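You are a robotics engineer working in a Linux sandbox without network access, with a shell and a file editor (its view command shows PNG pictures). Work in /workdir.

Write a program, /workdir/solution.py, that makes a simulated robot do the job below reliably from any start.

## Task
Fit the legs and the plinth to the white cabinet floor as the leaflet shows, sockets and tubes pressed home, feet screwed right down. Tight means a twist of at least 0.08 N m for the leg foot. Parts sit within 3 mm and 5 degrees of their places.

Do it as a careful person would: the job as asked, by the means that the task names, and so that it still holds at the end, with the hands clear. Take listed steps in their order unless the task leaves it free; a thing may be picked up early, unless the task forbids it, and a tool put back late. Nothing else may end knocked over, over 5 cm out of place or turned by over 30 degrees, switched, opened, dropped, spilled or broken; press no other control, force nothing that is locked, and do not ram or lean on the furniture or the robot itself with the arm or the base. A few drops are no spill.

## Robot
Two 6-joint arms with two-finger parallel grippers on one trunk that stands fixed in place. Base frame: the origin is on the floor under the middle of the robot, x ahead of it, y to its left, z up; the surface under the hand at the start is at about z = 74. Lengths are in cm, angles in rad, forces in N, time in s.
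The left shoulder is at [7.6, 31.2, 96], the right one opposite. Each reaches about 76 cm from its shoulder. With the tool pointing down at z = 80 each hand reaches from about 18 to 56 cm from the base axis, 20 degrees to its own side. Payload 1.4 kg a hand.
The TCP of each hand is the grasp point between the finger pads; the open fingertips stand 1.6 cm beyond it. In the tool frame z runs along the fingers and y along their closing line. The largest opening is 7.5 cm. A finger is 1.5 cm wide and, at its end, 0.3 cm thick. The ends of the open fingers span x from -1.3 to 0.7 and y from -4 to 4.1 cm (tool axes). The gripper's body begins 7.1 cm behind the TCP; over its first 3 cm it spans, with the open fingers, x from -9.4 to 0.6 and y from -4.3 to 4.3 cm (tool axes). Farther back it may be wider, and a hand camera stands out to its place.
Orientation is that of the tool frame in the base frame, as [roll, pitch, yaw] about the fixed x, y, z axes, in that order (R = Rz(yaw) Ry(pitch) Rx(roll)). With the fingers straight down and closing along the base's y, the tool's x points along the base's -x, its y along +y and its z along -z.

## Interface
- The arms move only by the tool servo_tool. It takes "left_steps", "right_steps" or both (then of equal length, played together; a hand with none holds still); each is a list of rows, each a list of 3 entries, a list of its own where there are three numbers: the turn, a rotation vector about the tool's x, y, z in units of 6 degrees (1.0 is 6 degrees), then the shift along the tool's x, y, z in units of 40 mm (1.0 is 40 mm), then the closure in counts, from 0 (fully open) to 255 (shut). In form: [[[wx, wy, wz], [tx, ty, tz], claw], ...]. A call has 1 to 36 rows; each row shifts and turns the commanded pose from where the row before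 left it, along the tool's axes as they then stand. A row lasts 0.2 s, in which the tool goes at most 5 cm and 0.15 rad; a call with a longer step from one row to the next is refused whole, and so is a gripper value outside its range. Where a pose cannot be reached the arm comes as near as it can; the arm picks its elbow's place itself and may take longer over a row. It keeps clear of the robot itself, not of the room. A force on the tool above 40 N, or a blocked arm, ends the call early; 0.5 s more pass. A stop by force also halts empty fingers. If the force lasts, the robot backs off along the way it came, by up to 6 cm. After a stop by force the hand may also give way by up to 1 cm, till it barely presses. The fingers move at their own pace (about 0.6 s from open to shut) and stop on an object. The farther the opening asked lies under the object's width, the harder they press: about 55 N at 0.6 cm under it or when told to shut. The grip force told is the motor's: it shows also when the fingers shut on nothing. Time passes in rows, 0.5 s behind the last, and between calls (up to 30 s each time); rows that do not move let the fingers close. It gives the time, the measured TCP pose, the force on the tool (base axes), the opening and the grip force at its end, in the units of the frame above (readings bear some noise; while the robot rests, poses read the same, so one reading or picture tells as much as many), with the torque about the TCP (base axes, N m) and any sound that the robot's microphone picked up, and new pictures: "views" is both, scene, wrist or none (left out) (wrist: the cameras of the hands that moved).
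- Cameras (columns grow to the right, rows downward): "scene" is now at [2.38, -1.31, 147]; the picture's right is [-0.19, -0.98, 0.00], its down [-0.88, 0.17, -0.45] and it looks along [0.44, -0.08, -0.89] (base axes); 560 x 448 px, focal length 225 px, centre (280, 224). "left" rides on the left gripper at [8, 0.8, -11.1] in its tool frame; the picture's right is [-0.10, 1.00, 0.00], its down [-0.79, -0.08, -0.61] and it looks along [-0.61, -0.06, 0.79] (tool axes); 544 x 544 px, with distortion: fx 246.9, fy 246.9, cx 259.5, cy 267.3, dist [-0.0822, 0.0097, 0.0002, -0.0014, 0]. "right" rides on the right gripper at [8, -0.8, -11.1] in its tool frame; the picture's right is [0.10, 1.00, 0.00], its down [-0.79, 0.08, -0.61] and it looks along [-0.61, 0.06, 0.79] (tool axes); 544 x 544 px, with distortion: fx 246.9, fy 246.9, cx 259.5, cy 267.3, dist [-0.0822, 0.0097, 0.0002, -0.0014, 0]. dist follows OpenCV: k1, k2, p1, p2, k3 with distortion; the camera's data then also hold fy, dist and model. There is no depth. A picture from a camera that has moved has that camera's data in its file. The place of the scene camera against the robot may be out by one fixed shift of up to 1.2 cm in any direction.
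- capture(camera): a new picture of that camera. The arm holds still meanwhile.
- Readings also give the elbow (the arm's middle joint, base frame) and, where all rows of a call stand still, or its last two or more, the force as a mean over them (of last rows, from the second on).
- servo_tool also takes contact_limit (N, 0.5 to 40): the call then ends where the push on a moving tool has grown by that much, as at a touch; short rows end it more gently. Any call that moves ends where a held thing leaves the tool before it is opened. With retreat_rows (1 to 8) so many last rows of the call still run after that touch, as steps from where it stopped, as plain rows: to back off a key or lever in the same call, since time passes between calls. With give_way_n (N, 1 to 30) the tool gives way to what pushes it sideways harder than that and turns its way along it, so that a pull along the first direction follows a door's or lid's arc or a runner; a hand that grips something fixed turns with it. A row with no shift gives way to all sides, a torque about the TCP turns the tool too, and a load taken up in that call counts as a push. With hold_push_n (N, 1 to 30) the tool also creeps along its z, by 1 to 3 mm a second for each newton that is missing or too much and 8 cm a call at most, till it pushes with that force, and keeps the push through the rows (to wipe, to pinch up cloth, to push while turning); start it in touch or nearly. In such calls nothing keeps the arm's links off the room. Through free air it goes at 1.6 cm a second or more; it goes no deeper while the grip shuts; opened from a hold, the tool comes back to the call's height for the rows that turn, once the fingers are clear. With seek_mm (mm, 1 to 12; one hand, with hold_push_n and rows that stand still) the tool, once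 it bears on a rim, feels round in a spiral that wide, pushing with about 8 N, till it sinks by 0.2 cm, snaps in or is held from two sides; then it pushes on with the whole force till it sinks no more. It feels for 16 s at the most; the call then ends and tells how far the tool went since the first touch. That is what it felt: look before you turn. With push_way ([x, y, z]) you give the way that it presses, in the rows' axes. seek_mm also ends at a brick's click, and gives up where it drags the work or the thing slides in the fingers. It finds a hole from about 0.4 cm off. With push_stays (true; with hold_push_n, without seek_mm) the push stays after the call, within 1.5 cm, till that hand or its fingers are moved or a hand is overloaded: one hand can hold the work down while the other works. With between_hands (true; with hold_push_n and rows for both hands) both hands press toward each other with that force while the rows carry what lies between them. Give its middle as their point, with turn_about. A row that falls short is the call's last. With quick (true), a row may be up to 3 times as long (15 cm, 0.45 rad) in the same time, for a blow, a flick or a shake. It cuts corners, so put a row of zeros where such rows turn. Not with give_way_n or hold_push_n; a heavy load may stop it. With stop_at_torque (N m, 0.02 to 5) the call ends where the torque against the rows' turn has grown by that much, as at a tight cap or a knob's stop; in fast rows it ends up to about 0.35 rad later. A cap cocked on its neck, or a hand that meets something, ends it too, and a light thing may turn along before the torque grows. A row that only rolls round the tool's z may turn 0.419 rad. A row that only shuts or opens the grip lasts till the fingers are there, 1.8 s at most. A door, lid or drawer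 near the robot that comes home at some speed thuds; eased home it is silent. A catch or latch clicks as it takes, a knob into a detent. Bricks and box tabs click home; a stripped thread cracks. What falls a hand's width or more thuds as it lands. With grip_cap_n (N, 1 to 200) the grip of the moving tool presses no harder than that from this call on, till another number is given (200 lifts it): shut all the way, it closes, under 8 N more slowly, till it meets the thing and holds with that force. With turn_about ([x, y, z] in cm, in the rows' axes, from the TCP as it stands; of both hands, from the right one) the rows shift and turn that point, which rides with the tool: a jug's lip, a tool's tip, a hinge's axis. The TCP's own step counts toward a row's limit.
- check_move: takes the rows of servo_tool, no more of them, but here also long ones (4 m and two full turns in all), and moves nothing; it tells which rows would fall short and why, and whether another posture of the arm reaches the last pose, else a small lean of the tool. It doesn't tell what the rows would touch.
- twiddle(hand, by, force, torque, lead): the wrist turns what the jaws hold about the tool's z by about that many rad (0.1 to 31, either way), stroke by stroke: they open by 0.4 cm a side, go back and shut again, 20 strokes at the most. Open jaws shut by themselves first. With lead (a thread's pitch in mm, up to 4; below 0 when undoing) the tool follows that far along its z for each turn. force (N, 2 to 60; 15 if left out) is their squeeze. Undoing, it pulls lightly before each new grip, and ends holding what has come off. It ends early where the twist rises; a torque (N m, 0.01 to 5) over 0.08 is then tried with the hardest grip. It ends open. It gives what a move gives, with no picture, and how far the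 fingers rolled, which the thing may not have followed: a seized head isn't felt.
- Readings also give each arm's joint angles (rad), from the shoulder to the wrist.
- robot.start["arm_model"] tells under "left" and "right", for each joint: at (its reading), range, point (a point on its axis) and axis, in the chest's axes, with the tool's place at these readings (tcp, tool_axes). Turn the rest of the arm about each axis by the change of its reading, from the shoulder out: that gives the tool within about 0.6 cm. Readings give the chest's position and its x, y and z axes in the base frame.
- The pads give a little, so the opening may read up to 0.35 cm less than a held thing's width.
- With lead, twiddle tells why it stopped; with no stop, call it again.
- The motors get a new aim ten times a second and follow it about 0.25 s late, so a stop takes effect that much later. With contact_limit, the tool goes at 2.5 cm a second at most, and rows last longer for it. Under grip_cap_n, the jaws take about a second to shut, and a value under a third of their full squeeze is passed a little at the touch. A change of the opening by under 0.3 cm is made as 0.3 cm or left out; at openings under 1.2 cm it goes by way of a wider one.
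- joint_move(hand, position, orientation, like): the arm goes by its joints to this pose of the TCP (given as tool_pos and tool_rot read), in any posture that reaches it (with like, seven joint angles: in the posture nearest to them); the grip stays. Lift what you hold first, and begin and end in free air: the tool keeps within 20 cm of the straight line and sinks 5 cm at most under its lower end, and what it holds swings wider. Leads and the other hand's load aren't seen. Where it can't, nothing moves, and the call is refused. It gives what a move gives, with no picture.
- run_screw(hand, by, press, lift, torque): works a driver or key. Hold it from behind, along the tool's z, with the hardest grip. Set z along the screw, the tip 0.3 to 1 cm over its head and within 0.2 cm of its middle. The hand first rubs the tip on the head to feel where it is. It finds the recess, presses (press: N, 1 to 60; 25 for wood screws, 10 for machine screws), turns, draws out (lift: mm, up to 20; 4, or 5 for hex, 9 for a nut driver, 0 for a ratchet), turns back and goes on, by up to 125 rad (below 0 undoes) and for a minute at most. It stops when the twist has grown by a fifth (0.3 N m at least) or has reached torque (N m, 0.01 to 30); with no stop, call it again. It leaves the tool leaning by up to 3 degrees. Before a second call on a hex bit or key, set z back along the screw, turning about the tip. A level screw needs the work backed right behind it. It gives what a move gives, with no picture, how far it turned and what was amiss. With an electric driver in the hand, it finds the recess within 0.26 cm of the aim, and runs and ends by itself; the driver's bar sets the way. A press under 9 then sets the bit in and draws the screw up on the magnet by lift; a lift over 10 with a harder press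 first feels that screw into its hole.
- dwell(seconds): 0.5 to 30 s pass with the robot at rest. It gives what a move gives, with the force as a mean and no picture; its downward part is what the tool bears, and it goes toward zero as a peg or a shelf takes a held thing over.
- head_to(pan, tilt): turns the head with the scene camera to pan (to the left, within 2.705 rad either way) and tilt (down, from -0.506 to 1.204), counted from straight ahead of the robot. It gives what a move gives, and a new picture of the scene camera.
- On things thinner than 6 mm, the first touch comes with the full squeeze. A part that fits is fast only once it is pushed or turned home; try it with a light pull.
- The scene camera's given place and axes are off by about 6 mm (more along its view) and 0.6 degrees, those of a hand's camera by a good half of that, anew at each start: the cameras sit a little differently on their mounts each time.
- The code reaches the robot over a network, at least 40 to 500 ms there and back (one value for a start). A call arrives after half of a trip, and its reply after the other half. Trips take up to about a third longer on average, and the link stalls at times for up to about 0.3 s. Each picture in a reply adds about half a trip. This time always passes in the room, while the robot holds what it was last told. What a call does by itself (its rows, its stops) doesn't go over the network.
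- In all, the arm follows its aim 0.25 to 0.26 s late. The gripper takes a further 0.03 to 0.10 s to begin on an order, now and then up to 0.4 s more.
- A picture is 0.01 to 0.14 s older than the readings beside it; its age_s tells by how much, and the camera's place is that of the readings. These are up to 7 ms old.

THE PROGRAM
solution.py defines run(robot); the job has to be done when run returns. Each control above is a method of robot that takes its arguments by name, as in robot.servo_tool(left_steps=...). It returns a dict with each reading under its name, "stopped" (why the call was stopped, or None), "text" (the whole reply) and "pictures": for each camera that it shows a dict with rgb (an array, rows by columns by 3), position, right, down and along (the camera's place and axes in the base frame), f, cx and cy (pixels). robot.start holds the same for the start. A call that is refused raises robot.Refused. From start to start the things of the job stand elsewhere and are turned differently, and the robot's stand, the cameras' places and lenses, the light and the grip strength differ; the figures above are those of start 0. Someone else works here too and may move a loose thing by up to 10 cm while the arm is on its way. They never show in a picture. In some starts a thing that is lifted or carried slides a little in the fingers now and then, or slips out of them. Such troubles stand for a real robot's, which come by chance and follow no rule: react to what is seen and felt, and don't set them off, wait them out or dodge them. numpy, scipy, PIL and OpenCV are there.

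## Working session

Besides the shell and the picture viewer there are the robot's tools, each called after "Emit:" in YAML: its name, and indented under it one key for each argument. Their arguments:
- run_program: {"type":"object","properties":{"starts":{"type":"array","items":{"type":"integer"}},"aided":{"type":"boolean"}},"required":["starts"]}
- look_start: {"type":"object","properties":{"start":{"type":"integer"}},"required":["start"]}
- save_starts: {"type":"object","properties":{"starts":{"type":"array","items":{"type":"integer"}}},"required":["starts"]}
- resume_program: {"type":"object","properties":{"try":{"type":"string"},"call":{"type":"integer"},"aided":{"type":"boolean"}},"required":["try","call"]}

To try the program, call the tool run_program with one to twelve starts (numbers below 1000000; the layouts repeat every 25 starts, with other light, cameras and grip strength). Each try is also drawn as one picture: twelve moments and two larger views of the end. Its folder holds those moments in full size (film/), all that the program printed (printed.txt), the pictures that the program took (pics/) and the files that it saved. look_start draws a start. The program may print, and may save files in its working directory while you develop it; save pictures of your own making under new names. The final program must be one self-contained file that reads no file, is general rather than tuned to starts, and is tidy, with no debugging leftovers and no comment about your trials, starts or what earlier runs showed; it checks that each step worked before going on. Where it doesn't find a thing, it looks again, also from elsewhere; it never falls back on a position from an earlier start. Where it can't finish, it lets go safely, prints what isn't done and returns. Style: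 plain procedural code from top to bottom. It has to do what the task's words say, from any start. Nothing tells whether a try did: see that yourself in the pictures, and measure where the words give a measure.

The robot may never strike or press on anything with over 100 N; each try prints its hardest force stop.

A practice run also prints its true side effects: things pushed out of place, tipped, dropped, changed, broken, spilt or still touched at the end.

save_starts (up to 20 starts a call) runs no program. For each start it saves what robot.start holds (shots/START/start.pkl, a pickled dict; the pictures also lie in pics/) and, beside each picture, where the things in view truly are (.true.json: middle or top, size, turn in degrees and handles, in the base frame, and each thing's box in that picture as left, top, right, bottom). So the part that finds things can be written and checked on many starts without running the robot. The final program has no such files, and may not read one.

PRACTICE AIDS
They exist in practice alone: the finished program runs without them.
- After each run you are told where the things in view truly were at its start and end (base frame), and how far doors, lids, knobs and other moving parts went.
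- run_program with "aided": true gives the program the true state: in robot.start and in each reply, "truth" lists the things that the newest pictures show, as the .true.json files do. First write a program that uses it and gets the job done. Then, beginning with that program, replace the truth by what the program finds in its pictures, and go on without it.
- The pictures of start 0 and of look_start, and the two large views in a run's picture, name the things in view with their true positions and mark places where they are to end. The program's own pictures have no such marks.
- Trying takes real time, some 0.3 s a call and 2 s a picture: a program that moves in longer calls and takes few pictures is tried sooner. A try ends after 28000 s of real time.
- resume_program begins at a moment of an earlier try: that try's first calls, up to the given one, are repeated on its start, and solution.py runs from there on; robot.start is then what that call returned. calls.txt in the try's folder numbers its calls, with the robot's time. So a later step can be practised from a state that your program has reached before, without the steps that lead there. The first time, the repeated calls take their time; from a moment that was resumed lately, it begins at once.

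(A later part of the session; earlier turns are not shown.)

```bash
cd /workdir && cat src/c_motion.py src/i_look.py
```

```text
# ---------------------------------------------------------------- driving the joints

def closure(opening):
    return int(np.clip(round(255 * (1 - opening / 7.5)), 0, 255))


def command_rows(last, commands):
    """Turns and shifts of the tool for a run of motor commands, and the command after each; long steps are split up."""
    rows = []
    for command in commands:
        pieces = 1
        while True:
            between = np.linspace(last, command, pieces + 1)
            poses = joint_frames(between)[:, 6]
            steps = inv(poses[:-1]) @ poses[1:]
            turns = Rotation.from_matrix(steps[:, :3, :3]).as_rotvec()
            if norm(turns, axis=1).max() < 0.145 and norm(spot(steps), axis=1).max() < 4.8:
                break
            pieces += 1
        rows += zip((turns / (6 * DEG)).tolist(), (spot(steps) / 4).tolist(), between[1:])
        last = command
    return rows


def take_up_command(arm):
    """Set the commanded pose, which strays from its reckoning over many rows, to where the tool is."""
    command = np.clip(arm.motor, LOWEST, HIGHEST)
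    T = arm.root @ joint_frames(command)[6]
    try:
        reply = job.robot.joint_move(
            hand=arm.name, position=spot(T).tolist(), like=arm.reply[arm.name + "_joint angles"],
            orientation=Rotation.from_matrix(T[:3, :3]).as_euler("xyz").tolist())
    except job.robot.Refused:
        print('    refused')  #D
        return
    arm.command, arm.effort = command, np.zeros(6)
    read_arm(arm, reply)


def harmless(stop, arm, aim):
    """Whether a stop came only from the arm's trailing its aim, or from fingers that were to hold nothing."""
    trailing = "blocked" in stop and "on something" not in stop
    return (trailing or ("left the tool" in stop and not arm.load)) and abs(aim - arm.motor).max() < 0.15


def play(moves, picture=False):
    """Send each of these arms its run of motor commands; the runs are played together."""
    while any(map(len, moves.values())):
        runs = {arm: command_rows(arm.command, np.clip(commands, LOWEST, HIGHEST)) for arm, commands in moves.items()}
        count = max(map(len, runs.values()))
        for rows in runs.values():
            rows += [([0, 0, 0], [0, 0, 0], rows[-1][2])] * (count - len(rows))
        steps = {arm.name + "_steps": [[w, t, arm.claw] for w, t, _ in rows[:36]] for arm, rows in runs.items()}
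        reply = job.robot.servo_tool(**steps, views="wrist" if picture and count <= 36 else "none",
                                     grip_cap_n=job.squeeze)
        job.heard += str(reply.get("heard") or "")
        stop = reply["stopped"]
        done = min([count, 36] + [int(row) for row in re.findall(r"in row (\d+)", stop or "")])
        if stop or "out of reach" in reply["text"]: stop_note(reply, count)  #D
        for arm, rows in runs.items():
            arm.command = rows[done - 1][2]
            read_arm(arm, reply)
            trace(arm, rows[:36])  #D
            if stop:
                arm.command = arm.motor
            if stop or "out of reach" in reply["text"]:
                take_up_command(arm)
        if stop and not all(harmless(stop, arm, rows[done - 1][2]) for arm, rows in runs.items()):
            raise Setback(f"a move was {stop}")
        moves = {arm: [command for _, _, command in rows[done:]] for arm, rows in runs.items()}


def send(arm, commands, picture=False):
    play({arm: commands}, picture)


def motor_command(arm, q, way, effort):
    """The command that brings the joints to q, moving them this way against their friction."""
    torque = weight_torque(q) - effort
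    lag = FRICTION + LOAD_FRICTION * abs(torque) + np.where(way > 0, arm.lag[0], arm.lag[1])
    return q - arm.errors[:6] - arm.errors[18:24] * torque + way * (lag + arm.errors[24:]) + effort / STIFFNESS


def effort_for(arm, q, force, point=(0, 0, 1)):
    """Joint torques that bear the load and press down at a point of the tool, as far as they may."""
    effort = (arm.thrust - force * Z) @ shoulder_pose(arm)[:3, :3] @ joint_rates(q, point)[:3] / 100
    effort /= max(abs(effort / STIFFNESS).max() / MOST_LEAD, 1)
    if arm.load:
        effort += joint_rates(q, spot(arm.grip, arm.load.kind.middle))[2] * arm.load.kind.weight / 100
    return effort


def path_commands(arm, path, rest, press=0):
    """Motor commands from a run's first posture on, and how far each joint goes at last without turning back."""
    commands, last, run = [], path[0], np.zeros(6)
    for q in list(path[1:]) + [path[-1]] * rest:
        step = (q - last) * (abs(q - last) > 1e-4)
        last, run = q, np.where(step * run < 0, step, run + step)
        arm.effort = effort_for(arm, q, press)
        commands.append(motor_command(arm, q, np.sign(run), arm.effort) + DAMPING * step / ROW_TIME)
    return np.array(commands), run


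def follow_together(paths, rest=2, picture=False, press=0):
    """Take each of these arms along its run of postures, one a row: through free air, or pressing down."""
    runs = {arm: path_commands(arm, np.vstack([arm.q, path]), rest, press) for arm, path in paths.items()}
    play({arm: commands for arm, (commands, _) in runs.items()}, picture)
    for arm, (_, run) in runs.items() if rest >= 2 and not press else ():
        short = np.clip((paths[arm][-1] - arm.q) * np.sign(run), -0.01, 0.01)
        telling = (abs(run) > 0.008) | (short > 0)
        arm.lag = np.clip(arm.lag + 0.5 * short * telling * np.array([run > 0, run < 0]), -0.02, 0.02)


def follow(arm, path, **options):
    follow_together({arm: path}, **options)


def eased(rows):
    """Shares of a way, row by row, that start and end gently."""
    t = np.arange(1, rows + 1) / rows
    return t * t * (3 - 2 * t)


def straight_path(arm, goal, rows):
    start = tool_pose(arm)
    path = posture(arm, nudged(start, np.outer(eased(rows), step_to(start, goal))), 0.0)
    if np.isnan(path[-1]).any():
        raise Setback("a pose is out of reach")
    return path[~np.isnan(path).any(1)]


def upward_path(arm, rise):
    """Up by this much; the fingers slant outward rather than the arm should stretch."""
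    start, path = tool_pose(arm), [arm.q]
    slants = np.outer(np.arange(0, 45, 0.5) * DEG, unit(np.cross(spot(start) - spot(arm.shoulder), Z)))
    for lift in eased(int(rise / 1.2) + 2) * rise:
        postures = posture(arm, nudged(shift(lift * Z) @ start, np.c_[0 * slants, slants]), -0.03)
        path += list(postures[postures[:, 2] > min(arm.q[2], STRETCHED) - 0.01][:1])


def land(arm, goal, beyond=0.0, height=1.2):
    """Come down exactly on a tool pose from a height, and aim this far beyond it.

    The hand halts half way, with every joint on its way there, to see how far they lag.
    """
    q, above = posture(arm, shift(np.outer([0, height], Z)) @ goal, 0)
    if np.isnan(q + above).any():
        raise Setback("a pose is out of reach")
    way = np.where(q < above, -1, 1)
    run_up = way * np.maximum(RUN_UP - abs(q - above), 0)
    approach = q - np.outer([1, 0.85, 0.65, 0.5, 0.45], q - above) - np.outer([1, 0.8, 0.5, 0.33, 0.25], run_up)
    for _ in range(2):
        hop = upward_path(arm, max(goal[2, 3] + 0.85 * height - tool_pose(arm)[2, 3], 0))
        shares = eased(int(norm(spot(tool_pose(arm, hop[-1])) - spot(goal) - 0.85 * height * Z) / 0.8) + 2)
        follow(arm, np.vstack([hop[2:], hop[-1] + np.outer(shares, approach[0] - hop[-1]), approach]))
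        if np.all((arm.q - q) * way < 0.15 * RUN_UP):
            break
    heights = np.r_[height / 3, height / 4, np.arange(height / 8, -beyond, -0.3), -beyond]
    path = posture(arm, shift(np.outer(heights, Z)) @ goal, -0.05)
    send(arm, path[~np.isnan(path[:, 0])] + arm.command - arm.q)


def swing_path(start, goal):
    poses = joint_frames(np.linspace(start, goal, 9))[:, 6]
    steps = np.array([step_to(a, b) for a, b in zip(poses, poses[1:])])
    rows = int(8 * max(norm(steps[:, :3], axis=1).max() / 4.0, norm(steps[:, 3:], axis=1).max() / 0.125)) + 3
    speeds = np.minimum(np.minimum(np.arange(1, rows + 1), np.arange(rows, 0, -1) - 0.3), 3)
    return start + np.outer(np.cumsum(speeds) / speeds.sum(), goal - start)


def set_fingers(arm, opening, rows=2, picture=False):
    arm.claw = closure(opening)
    send(arm, [arm.command] * rows, picture)


# ---------------------------------------------------------------- looking round

def aimed(arm, place, slant=0, sideways=0, roll=0):
    """A tool pose at a place; the fingers slant away from the shoulder (degrees)."""
    out = np.asarray(place) - spot(arm.shoulder)
    return (shift(place) @ turn(Z, np.arctan2(out[..., 1], out[..., 0])) @ turn(Y, -slant * DEG)
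            @ turn(X, sideways * DEG) @ turn(Z, roll * DEG) @ DOWN)


def mask_arms(view):
    """Mark the pixels that the arms cover, but for the one that bears the camera."""
    for arm in job.arms:
        if arm is not view.arm:
            points, radii = arm_balls(arm, arm.q[None], arm.opening, bool(arm.load))
            depths = apply(inv(view.pose), points[0])[:, 2]
            for pixel, radius, depth in zip(project(view, points[0]), radii, depths):
                if depth > 5:
                    cv2.circle(view.free, pixel.astype(int).tolist(), int((radius + 2) * view.lens[0, 0] / depth), 0, -1)
    return view


def scene_view():
    for arm in job.arms:
        park(arm)
    picture = job.robot.capture(camera="scene")["pictures"]["scene"]
    return chart(mask_arms(make_view(picture, job.base @ given_camera(picture))))


def find_work_frame():
    for arm in job.arms:
        follow(arm, swing_path(arm.q, rest_posture(arm)), rest=0)
    for pan, tilt in [(-0.1, 1.05), (0.3, 0.9), (-0.5, 0.9), (0, 1.2)]:
        job.robot.head_to(pan=pan, tilt=tilt)
        job.robot.dwell(seconds=0.5)
        picture = job.robot.capture(camera="scene")["pictures"]["scene"]
        floor = find_floor(make_view(picture, given_camera(picture)))
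        if floor is not None:
            job.base = inv(floor)
            for arm in job.arms:
                arm.shoulder = job.base @ arm.root
            return
    raise Setback("the cabinet floor is not in sight")


def calibrate_arm(arm):
    """Look at the floor's holes from several sides, to learn where the hand truly is."""
    side, views = arm.side, []
    for place, slant, sideways, roll in [
            ([-2, 4 * side, 22], 10, 0, 0), ([-4, 0, 16], 20, 15 * side, 60 * side),
            ([-4, 0, 16], 20, -15 * side, -60 * side), ([-4, 6 * side, 14], 40, 0, 0),
            ([0, 0, 26], 5, 0, 0), ([0, -4 * side, 20], 15, 0, 30), ([-2, 0, 18], 15, 0, -30)]:
        inward, more = unit((spot(arm.shoulder) - place) * [1, 1, 0]), np.arange(20)
        postures = posture(arm, aimed(arm, place + np.outer(more, inward), slant + 2 * more, sideways, roll))
        postures = postures[postures[:, 2] > STRETCHED + 0.15]
        if len(postures) and len(views) < 4:
            follow(arm, swing_path(arm.q, postures[0]), picture=True)
            view = hand_view(arm)
            if view.holes >= SURE_HOLES:
                views.append(chart(mask_arms(view)))
    follow(arm, swing_path(arm.q, raised(arm, arm.q, 22, 4)), rest=0)
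    follow(arm, swing_path(arm.q, rest_posture(arm)), rest=0)
    if len(views) < 2:
        raise Setback(f"the {arm.name} hand's camera does not find the floor's holes")
    return views


def outlooks(arm):
    """Postures, new ones each time and clear of all that is known, from which the hand's camera sees the table."""
    bearing, out, height, slant, roll = job.dice.uniform([-1.1, 24, 8, -20, -80], [1.1, 68, 25, 45, 80], (4000, 5)).T
    places = np.c_[spot(arm.shoulder)[:2] + np.c_[np.cos(bearing), np.sin(bearing)] * out[:, None], height]
    postures = posture(arm, aimed(arm, places, slant, 0, roll), 0.2)
    postures = postures[postures[:, 2] > STRETCHED]
    return postures[arm_gaps(arm, postures, 7.5, job.things + job.bench).min(0) > 3]


def sight_worth(view, pose, points, normals, near):
    """How well a camera at a pose sees small faces that should be seen from this near."""
    way = spot(pose) - points
    facing = np.sum(unit(way) * normals, 1)
    worth = np.clip((1.4 * facing - 0.4) * (near / norm(way, axis=1)) ** 2, 0, 0.6)
    return worth * (sample(view.free, project(view, points + 2 * np.array([X, -X, Y, -Y])[:, None], pose)).min(0) > 0.99)


def look_at(points, normals, near, views, most):
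    """Add views from the hands till the points are seen well, each from two sides."""
    def seen(view, pose):
        stand_in = Record(**{**vars(view), "pose": pose})
        return sight_worth(view, pose, points, normals, near) * in_sight(stand_in, points, small)

    small = [thing for thing in job.things if thing.kind is not PLINTH and thing.seat is None]
    need = np.maximum(1 - sum(seen(view, view.pose) for view in views), np.zeros(len(points)))
    options = [Record(arm=arm, q=q, pose=tool_pose(arm, q) @ arm.mount, checked=False)
               for arm in job.arms if not arm.load for q in outlooks(arm)]
    worth = np.array([sight_worth(option.arm.sample_view, option.pose, points, normals, near) for option in options])
    eyes, chosen = np.array([spot(option.pose) for option in options]), []
    while len(chosen) < most:
        gains = np.minimum(worth, need) @ need
        best = options[gains.argmax()]
        if gains.max() < 0.1 + 0.008 * len(points):
            break
        if best.checked:
            chosen.append(best)
            need = np.maximum(need - worth[gains.argmax()], 0)
            worth[norm(eyes - spot(best.pose), axis=1) < 7] = 0
        else:
            best.checked = True
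            worth[gains.argmax()] = seen(best.arm.sample_view, best.pose)
    for option in sorted(chosen, key=lambda option: (option.arm.side, -option.arm.side * option.q[0])):
        option.arm.claw = 0
        travel(option.arm, tool_pose(option.arm, option.q), picture=True)
        views.append(chart(mask_arms(hand_view(option.arm))))


def survey(views, centre=(0, 0, 0), radius=np.inf):
    """Find the loose parts round a place anew, with a closer look at what is in doubt."""
    def within(points):
        return norm((points - centre)[..., :2], axis=-1) < radius

    grid = MAP[::15, ::15][job.table_top[::15, ::15]] + 0.5 * Z
    in_reach = np.min([norm(grid - spot(arm.shoulder), axis=1) for arm in job.arms], 0) < 80
    look_at(grid[in_reach & within(grid) & (grid[:, 0] < 32) & (abs(grid[:, 1]) < 58)], Z, min(2 * radius, 32), views, 9)
    stale = [thing for kind in SMALL_PARTS for thing in loose(kind) if within(middle(thing))]
    job.things = [thing for thing in job.things if thing not in stale]
    kept = loose(TUBE)
    faces = [(place, Z) for place in find_parts(views, job.table_top & widened(within(MAP), 2), strict=True)]
    region = np.any([norm(MAP - place, axis=2) < 5 for place, _ in faces], 0)
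    for tube in (tube for tube in loose(TUBE) if tube not in kept):
        judge_mouth(tube, views)
        if tube.mouth < 1:
            ends = [(spot(tube.pose), -tube.pose[:3, 2]), (spot(tube.pose, TUBE.height * Z), tube.pose[:3, 2])]
            faces.append(max(ends, key=lambda end: end[1] @ (Z - X)))
    if faces:
        print('  closer', np.array(faces)[:, 0].round().astype(int).tolist())  #D
        known, count = loose(TUBE), len(views)
        look_at(*np.swapaxes(faces, 0, 1), 18, views, 7)
        find_parts(views, region)
        for tube in loose(TUBE):
            judge_mouth(tube, views[count:] if tube in known else views)
    survey_note()  #D


def missing(kind):
    return sum(thing.kind is kind for thing in job.things) < kind.count


def loose(kind):
    return [thing for thing in job.things if thing.kind is kind and thing.seat is None]


def first_look():
    job.things, job.bench = [], []
    find_work_frame()
    views = [scene_view()]
    dump(views[0])  #D
    for arm in job.arms:
        views += calibrate_arm(arm)
        arm.sample_view = Record(**{key: vars(views[-1])[key] for key in ("free", "lens", "dist")})
    find_bench(views)
    pose = find_plinth(views)
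    if pose is not None:
        job.things.append(make_thing(PLINTH, pose))
        job.bench.append(make_thing(RACK, pose))
    survey(views)


def cover(view, thing):
    """How well a thing's silhouette is filled with a part's colours, from -1 to 1."""
    signs = part_signs(view, [thing])[silhouette(view, thing.kind.shape, thing.pose) > 0]
    return signs.sum() / (abs(signs).sum() + 10)


def close_look(arm, thing):
    """Set a loose part's pose right from above it. Tells whether all is about as it was planned."""
    view = chart(hand_view(arm))
    tilts = 4 * (thing.kind is FOOT)
    pose, share = fit(view, thing.kind, thing.pose, spread([0.35, 0.35, 0.01], [tilts, tilts, 6]), [thing])
    change, thing.pose = step_to(thing.pose, pose), pose
    print(f'  close v{DEV.n - 1} {share:.2f} cover {cover(view, thing):.2f} cal {view.holes} {view.share:.2f} {view.chi:.0f}', mmdeg(change), versus(thing.kind, pose))  #D
    if share < 0.35 or (thing.kind is not PLINTH and share + 0.3 * cover(view, thing) < 0.45):
        job.things.remove(thing)
        raise Setback(f"the {thing.kind.name} is not where it was")
    known = len(job.things)
    find_parts([view], norm(MAP - middle(thing), axis=2) < 9, strict=True)
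    turned = thing.kind is TUBE and judge_mouth(thing, [view])
    return len(job.things) == known and not turned and norm(change[:3]) < 0.8 and norm(change[3:]) < 7 * DEG


def look_in_hand(arm):
    """See how the load sits in the fingers; it may have slid."""
    view, kind = hand_view(arm), arm.load.kind
    axes = np.kron(np.eye(2), view.tool[:3, :3].T)
    pose = view.tool @ arm.grip
    spin = spread([0, 0, 0], [0, 0, 3]) @ np.kron(np.eye(2), pose[:3, :3].T)
    still = fit(view, kind, pose, np.r_[spread([0.1, 0.1, 0.1], [0, 0, 0]), spin], [arm.load])
    slid = fit(view, kind, pose, np.r_[spread([0.35, 0.06, 0.35], [1, 6, 0]) @ axes, 2 * spin], [arm.load])
    print(f'  in hand v{DEV.n - 1} cal {view.holes} {view.share:.2f} {view.chi:.0f} still {still[1]:.2f}', mmdeg(step_to(pose, still[0])), versus(kind, still[0]), f'slid {slid[1]:.2f}', mmdeg(step_to(pose, slid[0])), versus(kind, slid[0]))  #D
    pose, share = slid if slid[1] > still[1] + 0.07 else still
    if share > 0.3:
        arm.grip, arm.load.pose = inv(view.tool) @ pose, pose
        if pose[2, 2] > 0.9 and upside_down(arm.load, [view]):
            arm.grip = arm.grip @ END_FOR_END
            raise Setback("the leg tube is upside down")
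```

```bash
cd /workdir && cat src/a_head.py src/b_arm.py && cat ed.py && cat exp/dev.py
```

```text
"""Fit four legs and the plinth to the cabinet floor, in the order of the leaflet.

Lengths are in cm, angles in rad, forces in N. Poses are 4 x 4 matrices in the work
frame: its origin is on the table under the middle of the cabinet floor, x points to
the plinth's side and z up.
"""
import re
from itertools import product
from types import SimpleNamespace

import cv2
import numpy as np
from numpy.lib.stride_tricks import sliding_window_view
from numpy.linalg import inv, norm
from scipy.spatial.transform import Rotation

DEG = np.pi / 180
X, Y, Z = np.eye(3)


class Record(SimpleNamespace):
    """Named values; a record equals only itself."""
    __eq__, __ne__, __hash__ = object.__eq__, object.__ne__, object.__hash__


job = Record()


class Setback(Exception):
    """A step did not work out; look again and start it anew."""


# ---------------------------------------------------------------- geometry

def unit(v):
    return v / np.maximum(norm(v, axis=-1, keepdims=True), 1e-9)


def shift(v):
    v = np.asarray(v, float)
    T = np.zeros(v.shape[:-1] + (4, 4)) + np.eye(4)
    T[..., :3, 3] = v
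    return T


def turn(axis, angle=1.0):
    w = np.asarray(axis, float) * np.asarray(angle, float)[..., None]
    T = shift(w * 0)
    T[..., :3, :3] = Rotation.from_rotvec(w.reshape(-1, 3)).as_matrix().reshape(w.shape + (3,))
    return T


def frame(x, y, z, origin):
    T = shift(origin)
    u, _, vt = np.linalg.svd(np.stack([x, y, z], -1))
    T[..., :3, :3] = u @ vt
    return T


def apply(T, points):
    return points @ np.swapaxes(T[..., :3, :3], -1, -2) + T[..., None, :3, 3]


def spot(T, point=(0, 0, 0)):
    return T[..., :3, :3] @ np.asarray(point, float) + T[..., :3, 3]


def nudged(T, step):
    """T shifted by step[:3] and turned about its own origin by step[3:], in outer axes."""
    moved = turn(step[..., 3:]) @ T
    moved[..., :3, 3] = T[..., :3, 3] + step[..., :3]
    return moved


def step_to(A, B):
    """The step that nudges A onto B."""
    return np.r_[spot(B) - spot(A), Rotation.from_matrix(B[:3, :3] @ A[:3, :3].T).as_rotvec()]


def lean(T):
    return np.arccos(np.clip(T[..., 2, 2], -1, 1))


def jacobian(function, x, h=1e-4):
    y = function(x)
    return y, np.stack([(function(x + d) - y) / h for d in np.eye(len(x)) * h], -1)


# ---------------------------------------------------------------- the arm's model

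LINKS = np.array([[2, 0, 0], [0, 0, 26.4], [24.5, 0, 6], [7.4, 0, 0], [0, 0, 0], [16.63, 0, -4.4]])
AXES = np.array([Z, Y, Y, Y, Z, X])
FLANGE = turn(Y, 90 * DEG)
DOWN = turn(Y, 180 * DEG)
LOWEST = np.array([-2.0, -1.5, -1.24, -1.52, -1.5, -2.04])
HIGHEST = np.array([2.0, 2.04, 1.46, 1.52, 1.5, 2.04])
STIFFNESS = np.array([80, 80, 80, 10, 10, 10])                 # N m / rad
FRICTION = np.array([6, 8, 8, 18, 17, 14]) * 1e-3              # lag of a moving joint, rad
LOAD_FRICTION = np.array([2, 2, 2, 8, 8, 8]) * 1e-3            # and its growth, rad / N m
DAMPING = np.array([0.05, 0.05, 0.05, 0.15, 0.12, 0.1])        # s
RUN_UP = np.array([15, 12, 12, 25, 25, 25]) * 1e-3             # travel that takes up a joint's play, rad
MOST_LEAD = 0.33                                               # of a command over its joint, rad
STRETCHED = -0.85                                              # the elbow, beyond which the arm is clumsy
MASSES = np.array([0, 1.47, 0.98, 0.47, 0.4, 0.7])
ROW_TIME = 0.2

# What is learnt anew in each job: joint zeros, pose of the shoulder, pose of the camera on
# its mount, and the flex (per N m) and backlash of the joints.
ERROR_MEAN = np.r_[np.zeros(10), -0.9, np.zeros(7), 0, .04, .04, .35, .3, 0, .19, .09, 0, .03, .12, .06] * DEG
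ERROR_SPREAD = np.r_[np.array([.5, .5, .5, 3, 3, 3]) * DEG, 2, 2, 1, np.array([.3, .4, 1]) * DEG, .25, .25, .25,
                     np.array([.3, .3, .3, .01, .01, .02, .1, .1, .01, .04, .04, .04, .04, .04, .04]) * DEG]
ERROR_DRIFT = np.r_[np.zeros(6), 0.02, 0.02, 0.005, np.zeros(21)]


def joint_frames(q):
    """The frames of the six joints and of the tool, from the shoulder."""
    frames, T = [], np.eye(4)
    turns = turn(AXES, q)
    for j in range(6):
        frames.append(T @ turns[..., j, :, :])
        T = frames[-1] @ shift(LINKS[j])
    return np.stack(frames + [T @ FLANGE], -3)


def joint_angles(T):
    """Joint angles for tool poses given from the shoulder; nan where out of reach."""
    wrist = spot(T, [-4.4, 0, -16.63])
    swing = np.arctan2(wrist[..., 1], wrist[..., 0])
    M = turn(Z, -swing) @ T @ FLANGE.T
    pitch = np.arctan2(-M[..., 2, 0], M[..., 0, 0])
    out = norm(wrist[..., :2], axis=-1) - 2 - 7.4 * np.cos(pitch)
    up = wrist[..., 2] + 7.4 * np.sin(pitch)
    upper, fore = norm(LINKS[1]), norm(LINKS[2])
    cosine = (out ** 2 + up ** 2 - upper ** 2 - fore ** 2) / (2 * upper * fore)
    bend = np.arccos(np.where(abs(cosine) <= 1, cosine, np.nan))
    shoulder = np.arctan2(out, up) - np.arctan2(fore * np.sin(bend), upper + fore * np.cos(bend))
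    elbow = bend - np.arctan2(LINKS[2, 0], LINKS[2, 2])
    return np.stack([swing, shoulder, elbow, pitch - shoulder - elbow,
                     np.arcsin(np.clip(M[..., 1, 0], -1, 1)),
                     np.arctan2(-M[..., 1, 2], M[..., 1, 1])], -1)


def joint_rates(q, point=(0, 0, 0)):
    """How a point of the tool shifts, and the tool turns, with each joint (6 x 6)."""
    frames = joint_frames(q)
    axes = np.einsum("jab,jb->ja", frames[:6, :3, :3], AXES)
    return np.c_[np.cross(axes, spot(frames[6], point) - spot(frames[:6])), axes].T


def weight_torque(q):
    frames = joint_frames(q)
    origins = spot(frames)
    middles = (origins[:6] + origins[1:]) / 2
    middles[4:] = origins[4] + np.outer([2, 8], frames[6, :3, 2])
    axes = np.einsum("jab,jb->ja", frames[:6, :3, :3], AXES)
    levers = np.array([MASSES[j:] @ (middles[j:] - origins[j]) for j in range(6)])
    return np.sum(np.cross(levers, -0.0981 * Z) * axes, 1)


def shoulder_pose(arm, errors=None):
    return nudged(arm.shoulder, (arm.errors if errors is None else errors)[6:12])


def tool_pose(arm, q=None):
    return shoulder_pose(arm) @ joint_frames(arm.q if q is None else q)[..., 6, :, :]


def posture(arm, T, margin=0.05):
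    """The arm's true joint angles for tool poses; nan where it can't take them."""
    q = joint_angles(inv(shoulder_pose(arm)) @ T)
    motor = q - arm.errors[:6]
    within = np.all((motor > LOWEST + margin) & (motor < HIGHEST - margin), -1)
    return np.where(within[..., None], q, np.nan)


def true_angles(arm, errors):
    torque = weight_torque(arm.motor) - arm.effort
    drag = 0.35 * arm.way + 0.65 * np.tanh((arm.command - arm.motor) / 0.005)
    return arm.motor + errors[:6] + errors[18:24] * torque - errors[24:] * drag


def camera_pose(arm, errors):
    tool = shoulder_pose(arm, errors) @ joint_frames(true_angles(arm, errors))[6]
    return tool @ nudged(arm.mount, errors[12:18])


def read_pose(reply, hand):
    T = shift(reply[hand + "_tool_pos"])
    T[:3, :3] = Rotation.from_euler("xyz", reply[hand + "_tool_rot"]).as_matrix()
    return T


def given_camera(picture):
    return frame(picture["right"], picture["down"], picture["along"], picture["position"])


def read_arm(arm, reply):
    """Take over a reply's readings; the tool's pose is told more finely than the joints."""
    a = reply[arm.name + "_joint angles"]
    motor = np.array([-arm.side * a[0], a[1], a[3] - np.pi / 2, a[4],
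                      arm.side * (a[5] - np.pi / 2), -arm.side * a[6]])
    weights = np.array([100, 100, 100, 2000, 2000, 2000])
    miss = step_to(joint_frames(motor)[6], inv(arm.root) @ read_pose(reply, arm.name)) * weights
    rates = joint_rates(motor) * weights[:, None]
    motor += np.linalg.solve(rates.T @ rates + 1e6 * np.eye(6), rates.T @ miss)
    if arm.motor is not None:
        arm.way = np.clip(arm.way + (motor - arm.motor) / 0.0025, -1, 1)
    arm.motor = motor
    arm.q = true_angles(arm, arm.errors)
    arm.opening = reply[arm.name + "_gripper_width"]
    arm.reply = reply


def make_arm(name, side):
    start = job.robot.start
    arm = Record(
        name=name, side=side, root=shift([6, 30 * side, 96]), shoulder=shift([6, 30 * side, 96]),
        mount=inv(read_pose(start, name)) @ given_camera(start["pictures"][name]),
        errors=ERROR_MEAN.copy(), doubt=np.diag(ERROR_SPREAD ** 2), lag=np.zeros((2, 6)),
        motor=None, command=0, way=np.zeros(6), effort=np.zeros(6), thrust=0, claw=0,
        load=None, grip=None, width=0, shunned=[])
    read_arm(arm, start)
    arm.command = arm.motor.copy()
    arm.q = true_angles(arm, arm.errors)
    return arm


def sub(f,a,b,n=1):
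    f=path(f);s=open(f).read(); assert s.count(a)>=1,(f,a); open(f,'w').write(s.replace(a,b) if n==0 else s.replace(a,b,n))
def between(f,a,b,new):
    f=path(f);s=open(f).read(); i=s.index(a); j=s.index(b,i) if b else len(s); open(f,'w').write(s[:i]+new+s[j:])
def path(f):
    import glob
    return glob.glob(f'/workdir/src/{f}_*.py')[0] if len(f)==1 else f

# ======== dev harness
import pickle, time, os, sys, types
sys.modules['rec'] = types.ModuleType('rec'); sys.modules['rec'].Record = Record; Record.__module__ = 'rec'
np.set_printoptions(precision=2, suppress=True, linewidth=200)
DEV = SimpleNamespace(all={}, stats=[], n=0, tag='', truth=[], F=None, clock=0, calls=0, pics=False, limit=1100, setbacks=0, most=9)
class Spy:
    def __init__(s, r):
        s.r = r; s.start = r.start; s.Refused = r.Refused; s.note(r.start)
    def note(s, out):
        if 'clock' in out: DEV.clock = out['clock']
        if out.get('truth') is not None:
            DEV.truth = out['truth']
            for t in DEV.truth: DEV.all[t['name'], tuple(t['centre'])] = t
            for t in DEV.truth:
                if DEV.F is None and t['name'] == 'plinth board': DEV.F = np.array([t['centre'][0] + .5, t['centre'][1] + 41.6, 74])
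    def __getattr__(s, k):
        f = getattr(s.r, k)
        def g(**kw):
            DEV.calls += 1
            if DEV.calls > DEV.limit or DEV.setbacks > DEV.most: raise RuntimeError('dev limit')
            out = f(**kw); s.note(out)
            for key in out:
                if 'sound' in key or 'heard' in key: out[key] in ('snap',None) or print(f'      {key}: {out[key]}')
            return out
        return g
def truth(name):
    return [(np.array(t['centre']) - DEV.F, t['yaw'], t['tilt']) for t in DEV.truth if name in t['name']]
def near_truth(name, p):
    L = truth(name)
    return min(L, key=lambda t: norm(t[0] - p)) if L else None
class Light(pickle.Pickler):
    def reducer_override(s, o):
        if isinstance(o, Record) and hasattr(o, 'edges') and o.name != 'table': return Record, (), dict(name=o.name)
        return NotImplemented
def dump(view):
    d = dict(rgb=view.rgb.astype(np.uint8), pose=view.pose, lens=view.lens, dist=view.dist, tag=DEV.tag, truth=DEV.truth, F=DEV.F, call=DEV.calls)
    if view.arm: d.update(hand=view.arm.name, tool=view.tool, opening=view.arm.opening, holes=view.holes)
    d['job'] = {k: v for k, v in vars(job).items() if k != 'robot'}
    keep = [a.reply for a in job.arms]
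    for a in job.arms: a.reply = {k: v for k, v in a.reply.items() if k != 'pictures'}
    for a in job.arms:
        if hasattr(a, 'sample_view'): a.sample_view.free = a.sample_view.free.astype(np.uint8)
    Light(open(f'v{DEV.n:03d}.pkl', 'wb')).dump(d); view.n = DEV.n; DEV.n += 1
    for a, r in zip(job.arms, keep): a.reply = r
_hand_view = hand_view
def hand_view(arm):
    v = _hand_view(arm); dump(v); return v
import builtins
_log = []
def print(*a):
    DEV.setbacks += str(a[0]).startswith('Setback') if a else 0
    if not _log: _log.append(open('log.txt', 'w'))
    builtins.print(f'{DEV.calls:4d} {DEV.clock:4.0f}', *a, file=_log[0], flush=True)
def restore(robot, run, n):
    import glob
    d = pickle.load(open(sorted(glob.glob(f'/workdir/runs/{run}*'))[-1] + f'/v{n:03d}.pkl', 'rb'))
    DEV.F = d['F']; DEV.calls = d['call']; DEV.n = n + 1
    vars(job).update(d['job']); job.robot = Spy(robot)
    return rekind()
def rekind():
    kinds = {k.name: k for k in globals().values() if isinstance(k, SimpleNamespace) and hasattr(k, 'edges') and hasattr(k, 'name')}
    for t in job.things + job.bench + [a.load for a in job.arms if a.load]: t.kind = kinds.get(t.kind.name, t.kind)
    return job.arms
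KINDS = {k.name: k for k in (SOCKET, TUBE, CLIP, FOOT, PLINTH)}
def true_thing(t, F):
    k = KINDS[t['name']]; c = np.array(t['centre']) - F; yaw = t['yaw']; tilt = t['tilt']
    if k is TUBE and tilt > 45: yaw += 180
    if k is CLIP: yaw += 90
    if k is PLINTH: yaw += 90
    return make_thing(k, shift(c) @ turn(Z, yaw * DEG) @ turn(Y, (tilt if tilt > 8 else 0) * DEG) @ shift(-k.middle))
def true_bench(F):
    return [make_thing(k, np.eye(4)) for k in (make_kind('table',[box((-22,48),(-65,65),(-3,0))],gap=4), FLOOR, STOPS)] + [make_thing(TRUNK, shift(-F)),make_thing(BLOCK,shift([-8,-28.5,0])),make_thing(RACK,shift([-.5,-41.15,0])@turn(Z,-90*DEG))]
def true_goals(kind, leg):
    if kind is PLINTH: return shift([8.6, 0, kind.home])[None]
    return shift(LEGS[leg] + kind.home * Z) @ turn(Z, np.arange(kind.symmetry) * 2 * np.pi / kind.symmetry)
def mmdeg(d): return '[%s | %s]' % (' '.join('%.1f' % x for x in d[:3] * 10), ' '.join('%.1f' % x for x in d[3:] / DEG))
def versus(kind, P):
    c = spot(P, kind.middle); t = near_truth(kind.name, c) if DEV.F is not None else None
    return '' if t is None else '<%s y%.0f t%.0f/%.0f>' % (' '.join('%.1f' % x for x in (c - t[0]) * 10), t[1], t[2], lean(P) / DEG)
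def guess_note(found, peak, best, others, strict):
    c = spot(best.pose, best.kind.middle)
    if not DEV.all: return
    t = min(DEV.all.values(), key=lambda t: norm(t['centre'] - DEV.F - c)); d = c - t['centre'] + DEV.F
    good = t['name'] == best.kind.name and norm(d) < 1 and (abs(lean(best.pose) / DEG - t['tilt']) < 20 or best.kind is TUBE)
    DEV.stats.append((good, best.kind.name, best.merit, best.edges, best.area, others[0].merit))
    if good != found and (found or not strict): print('   guess BAD', found, c.round(), t['name'], t['tilt'], d.round(1), 'pk%.2f' % peak, ' | '.join('%s%.0f %.0f/%.0f e%.0f' % (g.kind.name.split()[1], lean(g.pose) / DEG, g.merit, g.area, g.edges) for g in [best] + others[:2]))
def true_mouth(P):
    c = spot(P, TUBE.middle); L = [t for t in DEV.all.values() if t['name'] == 'leg tube']
    if not L: return 0
    t = min(L, key=lambda t: norm(t['centre'] - DEV.F - c))
    return np.sign(true_thing(t, DEV.F).pose[:3, 2] @ P[:3, 2])
def mouth_note(view, pose):
    u, f, d = view.uneven; del view.uneven
    open('mouth.txt', 'a').write('%d %.3f %.2f %.0f %d %.0f %.0f\n' % (true_mouth(pose) * np.sign(f), u, abs(f), d, getattr(view, 'n', -1), *spot(pose, TUBE.middle)[:2]))
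def survey_note():
    print('SURVEY v%d' % (DEV.n - 1), [len(loose(k)) for k in SMALL_PARTS + [PLINTH]], 'mouth', np.array([t.mouth * (true_mouth(t.pose) or 1) for t in loose(TUBE)]), [(b.kind.name[:3], *spot(b.pose)[:2].round().tolist()) for b in job.bench[4:]], job.bench[0].kind.low[:2])
_tr = []
def trace(arm, rows):
    if not _tr: _tr.append(open('trace.pk', 'wb'))
    r = arm.reply
    pickle.dump(dict(call=DEV.calls, t=DEV.clock, hand=arm.name, commands=np.array([q for _, _, q in rows]), claw=arm.claw, motor=arm.motor, q=arm.q, effort=arm.effort, lag=arm.lag, tool=tool_pose(arm), opening=arm.opening, text=r['text'], force=r[arm.name + '_force'], moment=r[arm.name + '_moment'], grip=r[arm.name + '_grip_force'], truth=r.get('truth'), by=[f.name for f in __import__('traceback').extract_stack()[-7:-2]]), _tr[0]); _tr[0].flush()
def plinth_note(plinth, pose):
    print('    bear', spot(pose), mmdeg(step_to(pose, plinth.pose)), [a.opening for a in job.arms], [a.reply[a.name + '_force'][1] for a in job.arms])
def route_note(arm, goal, detour, best, opening):
    if len(detour) > 2:
        th = job.things + job.bench; s = ''
        if best[1] is not None:
            g = arm_gaps(arm, best[1], opening, th, bool(arm.load)); p = spot(tool_pose(arm, best[1]))
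            w = np.minimum(*(g[:, [e]] + 0.2 * norm(p - p[e], axis=1) for e in (0, -1))); d = g - np.minimum(w - .2, 2); i, j = np.unravel_index(d.argmin(), d.shape)
            s = '%s gap %.1f at %d/%d' % (th[i].kind.name, g[i, j], j, len(p))
        print('  DETOUR', arm.name, '%.1f' % best[0], s, spot(tool_pose(arm)).round(), spot(tool_pose(arm, goal)).round(), arm.q.round(1), goal.round(1))
def stop_note(reply, count):
    print('    STOP', count, ' '.join(l for l in reply['text'].split('\n') if 'stopped' in l or 'reach' in l).replace('; the commanded pose is now the measured one', '').replace('approached as far as the arm can', '')[:130])
_run = run
def run(robot):
    try: _run(robot)
    except Exception: print(__import__('traceback').format_exc()[-1500:])
```

```bash
cd /workdir && grep -n "^def " src/g_find.py src/f_fit.py src/e_camera.py src/d_parts.py && sed -n '/^def find_plinth/,/^def /p' src/g_find.py && sed -n '/^def best_match/,/^def /p' src/g_find.py && cat cy.py
```

```text
src/g_find.py:9:def cells(view, points):
src/g_find.py:16:def silhouette(view, shape, pose, corner=(0, 0), size=MAP.shape[1::-1]):
src/g_find.py:28:def widened(mask, by):
src/g_find.py:33:def chart(view):
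src/g_find.py:58:def agreed(views, signs):
src/g_find.py:63:def edge_maps(view, row, column, half=80):
src/g_find.py:83:def best_match(views, signs, kind, poses, reach, edges=()):
src/g_find.py:114:def spun(kind, pose, degrees):
src/g_find.py:120:def find_large(views, kind, colour, yaws):
src/g_find.py:136:def find_table(view):
src/g_find.py:151:def find_bench(views):
src/g_find.py:165:def find_plinth(views):
src/g_find.py:179:def part_signs(view, ignore=()):
src/g_find.py:198:def levels_near(place):
src/g_find.py:208:def mouth_sign(view, pose):
src/g_find.py:226:def judge_mouth(thing, views):
src/g_find.py:238:def upside_down(thing, views):
src/g_find.py:244:def guess_part(views, signs, row, column):
src/g_find.py:268:def find_parts(views, region, strict=False):
src/f_fit.py:3:def in_sight(view, points, ignore=()):
src/f_fit.py:15:def darker(view, points, others):
src/f_fit.py:24:def contrast(change, level):
src/f_fit.py:30:def edge_peaks(view, pixels, normals, reach):
src/f_fit.py:45:def spread(shifts, degrees):
src/f_fit.py:51:def seen_edges(view, kind, pose, ignore=()):
src/f_fit.py:62:def align(view, edges, pivot, spread, sharpness=0.7):
src/f_fit.py:98:def fit(view, kind, pose, spread, ignore=()):
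src/e_camera.py:6:def make_view(picture, pose):
src/e_camera.py:16:def project(view, points, pose=None):
src/e_camera.py:29:def rays(view, pixels):
src/e_camera.py:35:def sample(image, pixels):
src/e_camera.py:40:def plane_grid(xs, ys, z):
src/e_camera.py:44:def warmth(rgb):
src/e_camera.py:49:def find_floor(view):
src/e_camera.py:69:def dark_dots(view):
src/e_camera.py:94:def match_holes(view, slack):
src/e_camera.py:117:def step_by_holes(view, doubt):
src/e_camera.py:139:def step_by_edges(view, doubt):
src/e_camera.py:152:def calibrate(arm, view):
src/e_camera.py:182:def mask_hand(view):
src/e_camera.py:193:def hand_view(arm):
src/d_parts.py:4:def rod(radius, bottom, top, bore=0.0, x=0.0, y=0.0):
src/d_parts.py:8:def box(xs, ys, zs, corner=0.0):
src/d_parts.py:13:def distance(shape, points):
src/d_parts.py:24:def blocked(shape, points, eye):
src/d_parts.py:44:def ticks(low, high, gap):
src/d_parts.py:49:def sharp_edges(shape, gap):
src/d_parts.py:70:def outline(kind, eye):
src/d_parts.py:84:def rims(prism, bore=False):
src/d_parts.py:92:def make_kind(name, pieces, gap=0.25, rough=0.0, **facts):
src/d_parts.py:112:def pinches(heights, depth, sides=24):
src/d_parts.py:119:def edge_grips():
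src/d_parts.py:126:def grasp_table(*sets):
src/d_parts.py:177:def make_thing(kind, pose):
src/d_parts.py:182:def resting(kind, lie=(0, 0), step=15):
src/d_parts.py:189:def middle(thing):
def find_plinth(views):
    """The green board is found by its colour, and its front by the dark slots."""
    pose = find_large(views, PLINTH, lambda view: (-0.04 - view.red) / 0.04, range(0, 180, 15))
    if pose is None:
        return None
    slots = np.array([[-0.7, y + dy, z] for y in (-10.5, 10.5) for dy in (-1, 0, 1) for z in (3.7, 4.5)])
    poses, darkness = [pose, pose @ shift(1.6 * X) @ turn(Z, np.pi)], [0, 0]
    for view in views:
        side = int(spot(inv(pose), spot(view.pose))[0] > 0.8)
        facing = -unit(spot(inv(poses[side]), spot(view.pose)))[0]
        darkness[side] += facing * darker(view, apply(poses[side], slots), apply(poses[side], slots + [0.7, 0, 3.5]))
    return poses[np.argmax(darkness)]


def part_signs(view, ignore=()):
def best_match(views, signs, kind, poses, reach, edges=()):
    """Shift each pose by up to reach; give the one whose silhouettes and edges fit best."""
    best, steps = Record(merit=-np.inf), int(reach / CELL)
    limits, window = (steps, np.array(MAP.shape[1::-1]) - steps - 1), (2 * steps + 1,) * 2
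    for pose in poses:
        filled, traced = np.zeros((2, *window), np.float32)
        area = 0
        for view, sign in zip(views, signs):
            extent = cells(view, apply(pose, kind.edges[::3, :3]))
            low, high = np.clip([extent.min(0) - 2, extent.max(0) + 3], *limits).astype(int)
            patch = sign[low[1] - steps:high[1] + steps, low[0] - steps:high[0] + steps]
            if (high > low).all() and patch.any():
                mask = silhouette(view, kind.shape, pose, low, high - low) * np.float32(CELL ** 2)
                filled += cv2.matchTemplate(patch, mask, cv2.TM_CCORR)
                area += np.sum(mask * abs(patch[steps:-steps, steps:-steps]))
        for view, (maps, weight) in zip(views, edges):
            lines = outline(kind, spot(inv(pose), spot(view.pose)))
            at = cells(view, apply(pose, lines[:, :3]))
            way = cells(view, apply(pose, lines[:, :3] + kind.gap * lines[:, 3:])) - at
            column, row = np.clip(np.rint(at), *limits).astype(int).T
            lengths = np.minimum(norm(way, axis=1) * CELL, kind.gap) * weight[row, column]
            ways = np.rint(np.arctan2(way[:, 1], way[:, 0]) * 8 / np.pi).astype(int) % 8
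            found = sliding_window_view(maps, window, (1, 2))[ways, row - steps, column - steps]
            traced += np.tensordot(lengths, found, 1) - 0.25 * lengths.sum()
        _, merit, _, (column, row) = cv2.minMaxLoc(filled + 4 * traced)
        if merit > best.merit:
            best = Record(kind=kind, merit=merit, edges=4 * traced[row, column], area=area,
                          pose=shift(np.array([row - steps, column - steps, 0]) * CELL) @ pose)
    return best


def spun(kind, pose, degrees):
# offline test of the clip yaw estimate
import sys
exec(open('off.py').read())
E=[]
for r in sys.argv[1:]:
    L=list(dict.fromkeys(re.findall(r'clip (\d) v(\d+) (\d) yaw .* y(-?\d+) t([012])/',open(rundir(r)+'/log.txt').read())));out=''
    for leg,n,c,y,t in [list(map(int,l)) for l in L]:
        if not c: continue
        views=[chart(mask_arms(getview(r,k))) for k in range(n-c+1,n+1)]
        if any(abs(middle(p)[0]-9)<3 for p in loose(PLINTH)): continue
        clip=seated(CLIP,leg);poses=seats(CLIP,leg)@turn(Z,np.arange(0,360,3)*DEG)
        S=[part_signs(view,[clip]) for view in views]
        edges=[(edge_maps(view,*cells(view,middle(clip))[::-1].astype(int)),view.unexplained) for view in views]
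        row=[]
        for f in (1,.3,0):
            best=best_match(views,[np.maximum(s,f*s) for s in S],CLIP,poses,CELL,edges)
            row+=[(np.arctan2(best.pose[1,0],best.pose[0,0])/DEG-y-90+180)%360-180,best.merit]
            if f==.3:
                P=max(poses,key=lambda pose:pose[:3,0]@best.pose[:3,0])
        fits=[fit(v,CLIP,P,spread([.05,.05,.05],[0,0,6]),[clip]) for v in views]
        e=[((np.arctan2(p[1,0],p[0,0])/DEG-y-90+180)%360-180) for p,s in fits]
        row+=[np.average(e,weights=[s**4+1e-6 for p,s in fits])]
        E.append(row);out+=' (%d: %s)'%(y+90,' '.join('%.0f'%x for x in row))
    print(r[4:],out)
print(np.std(E,0))
```

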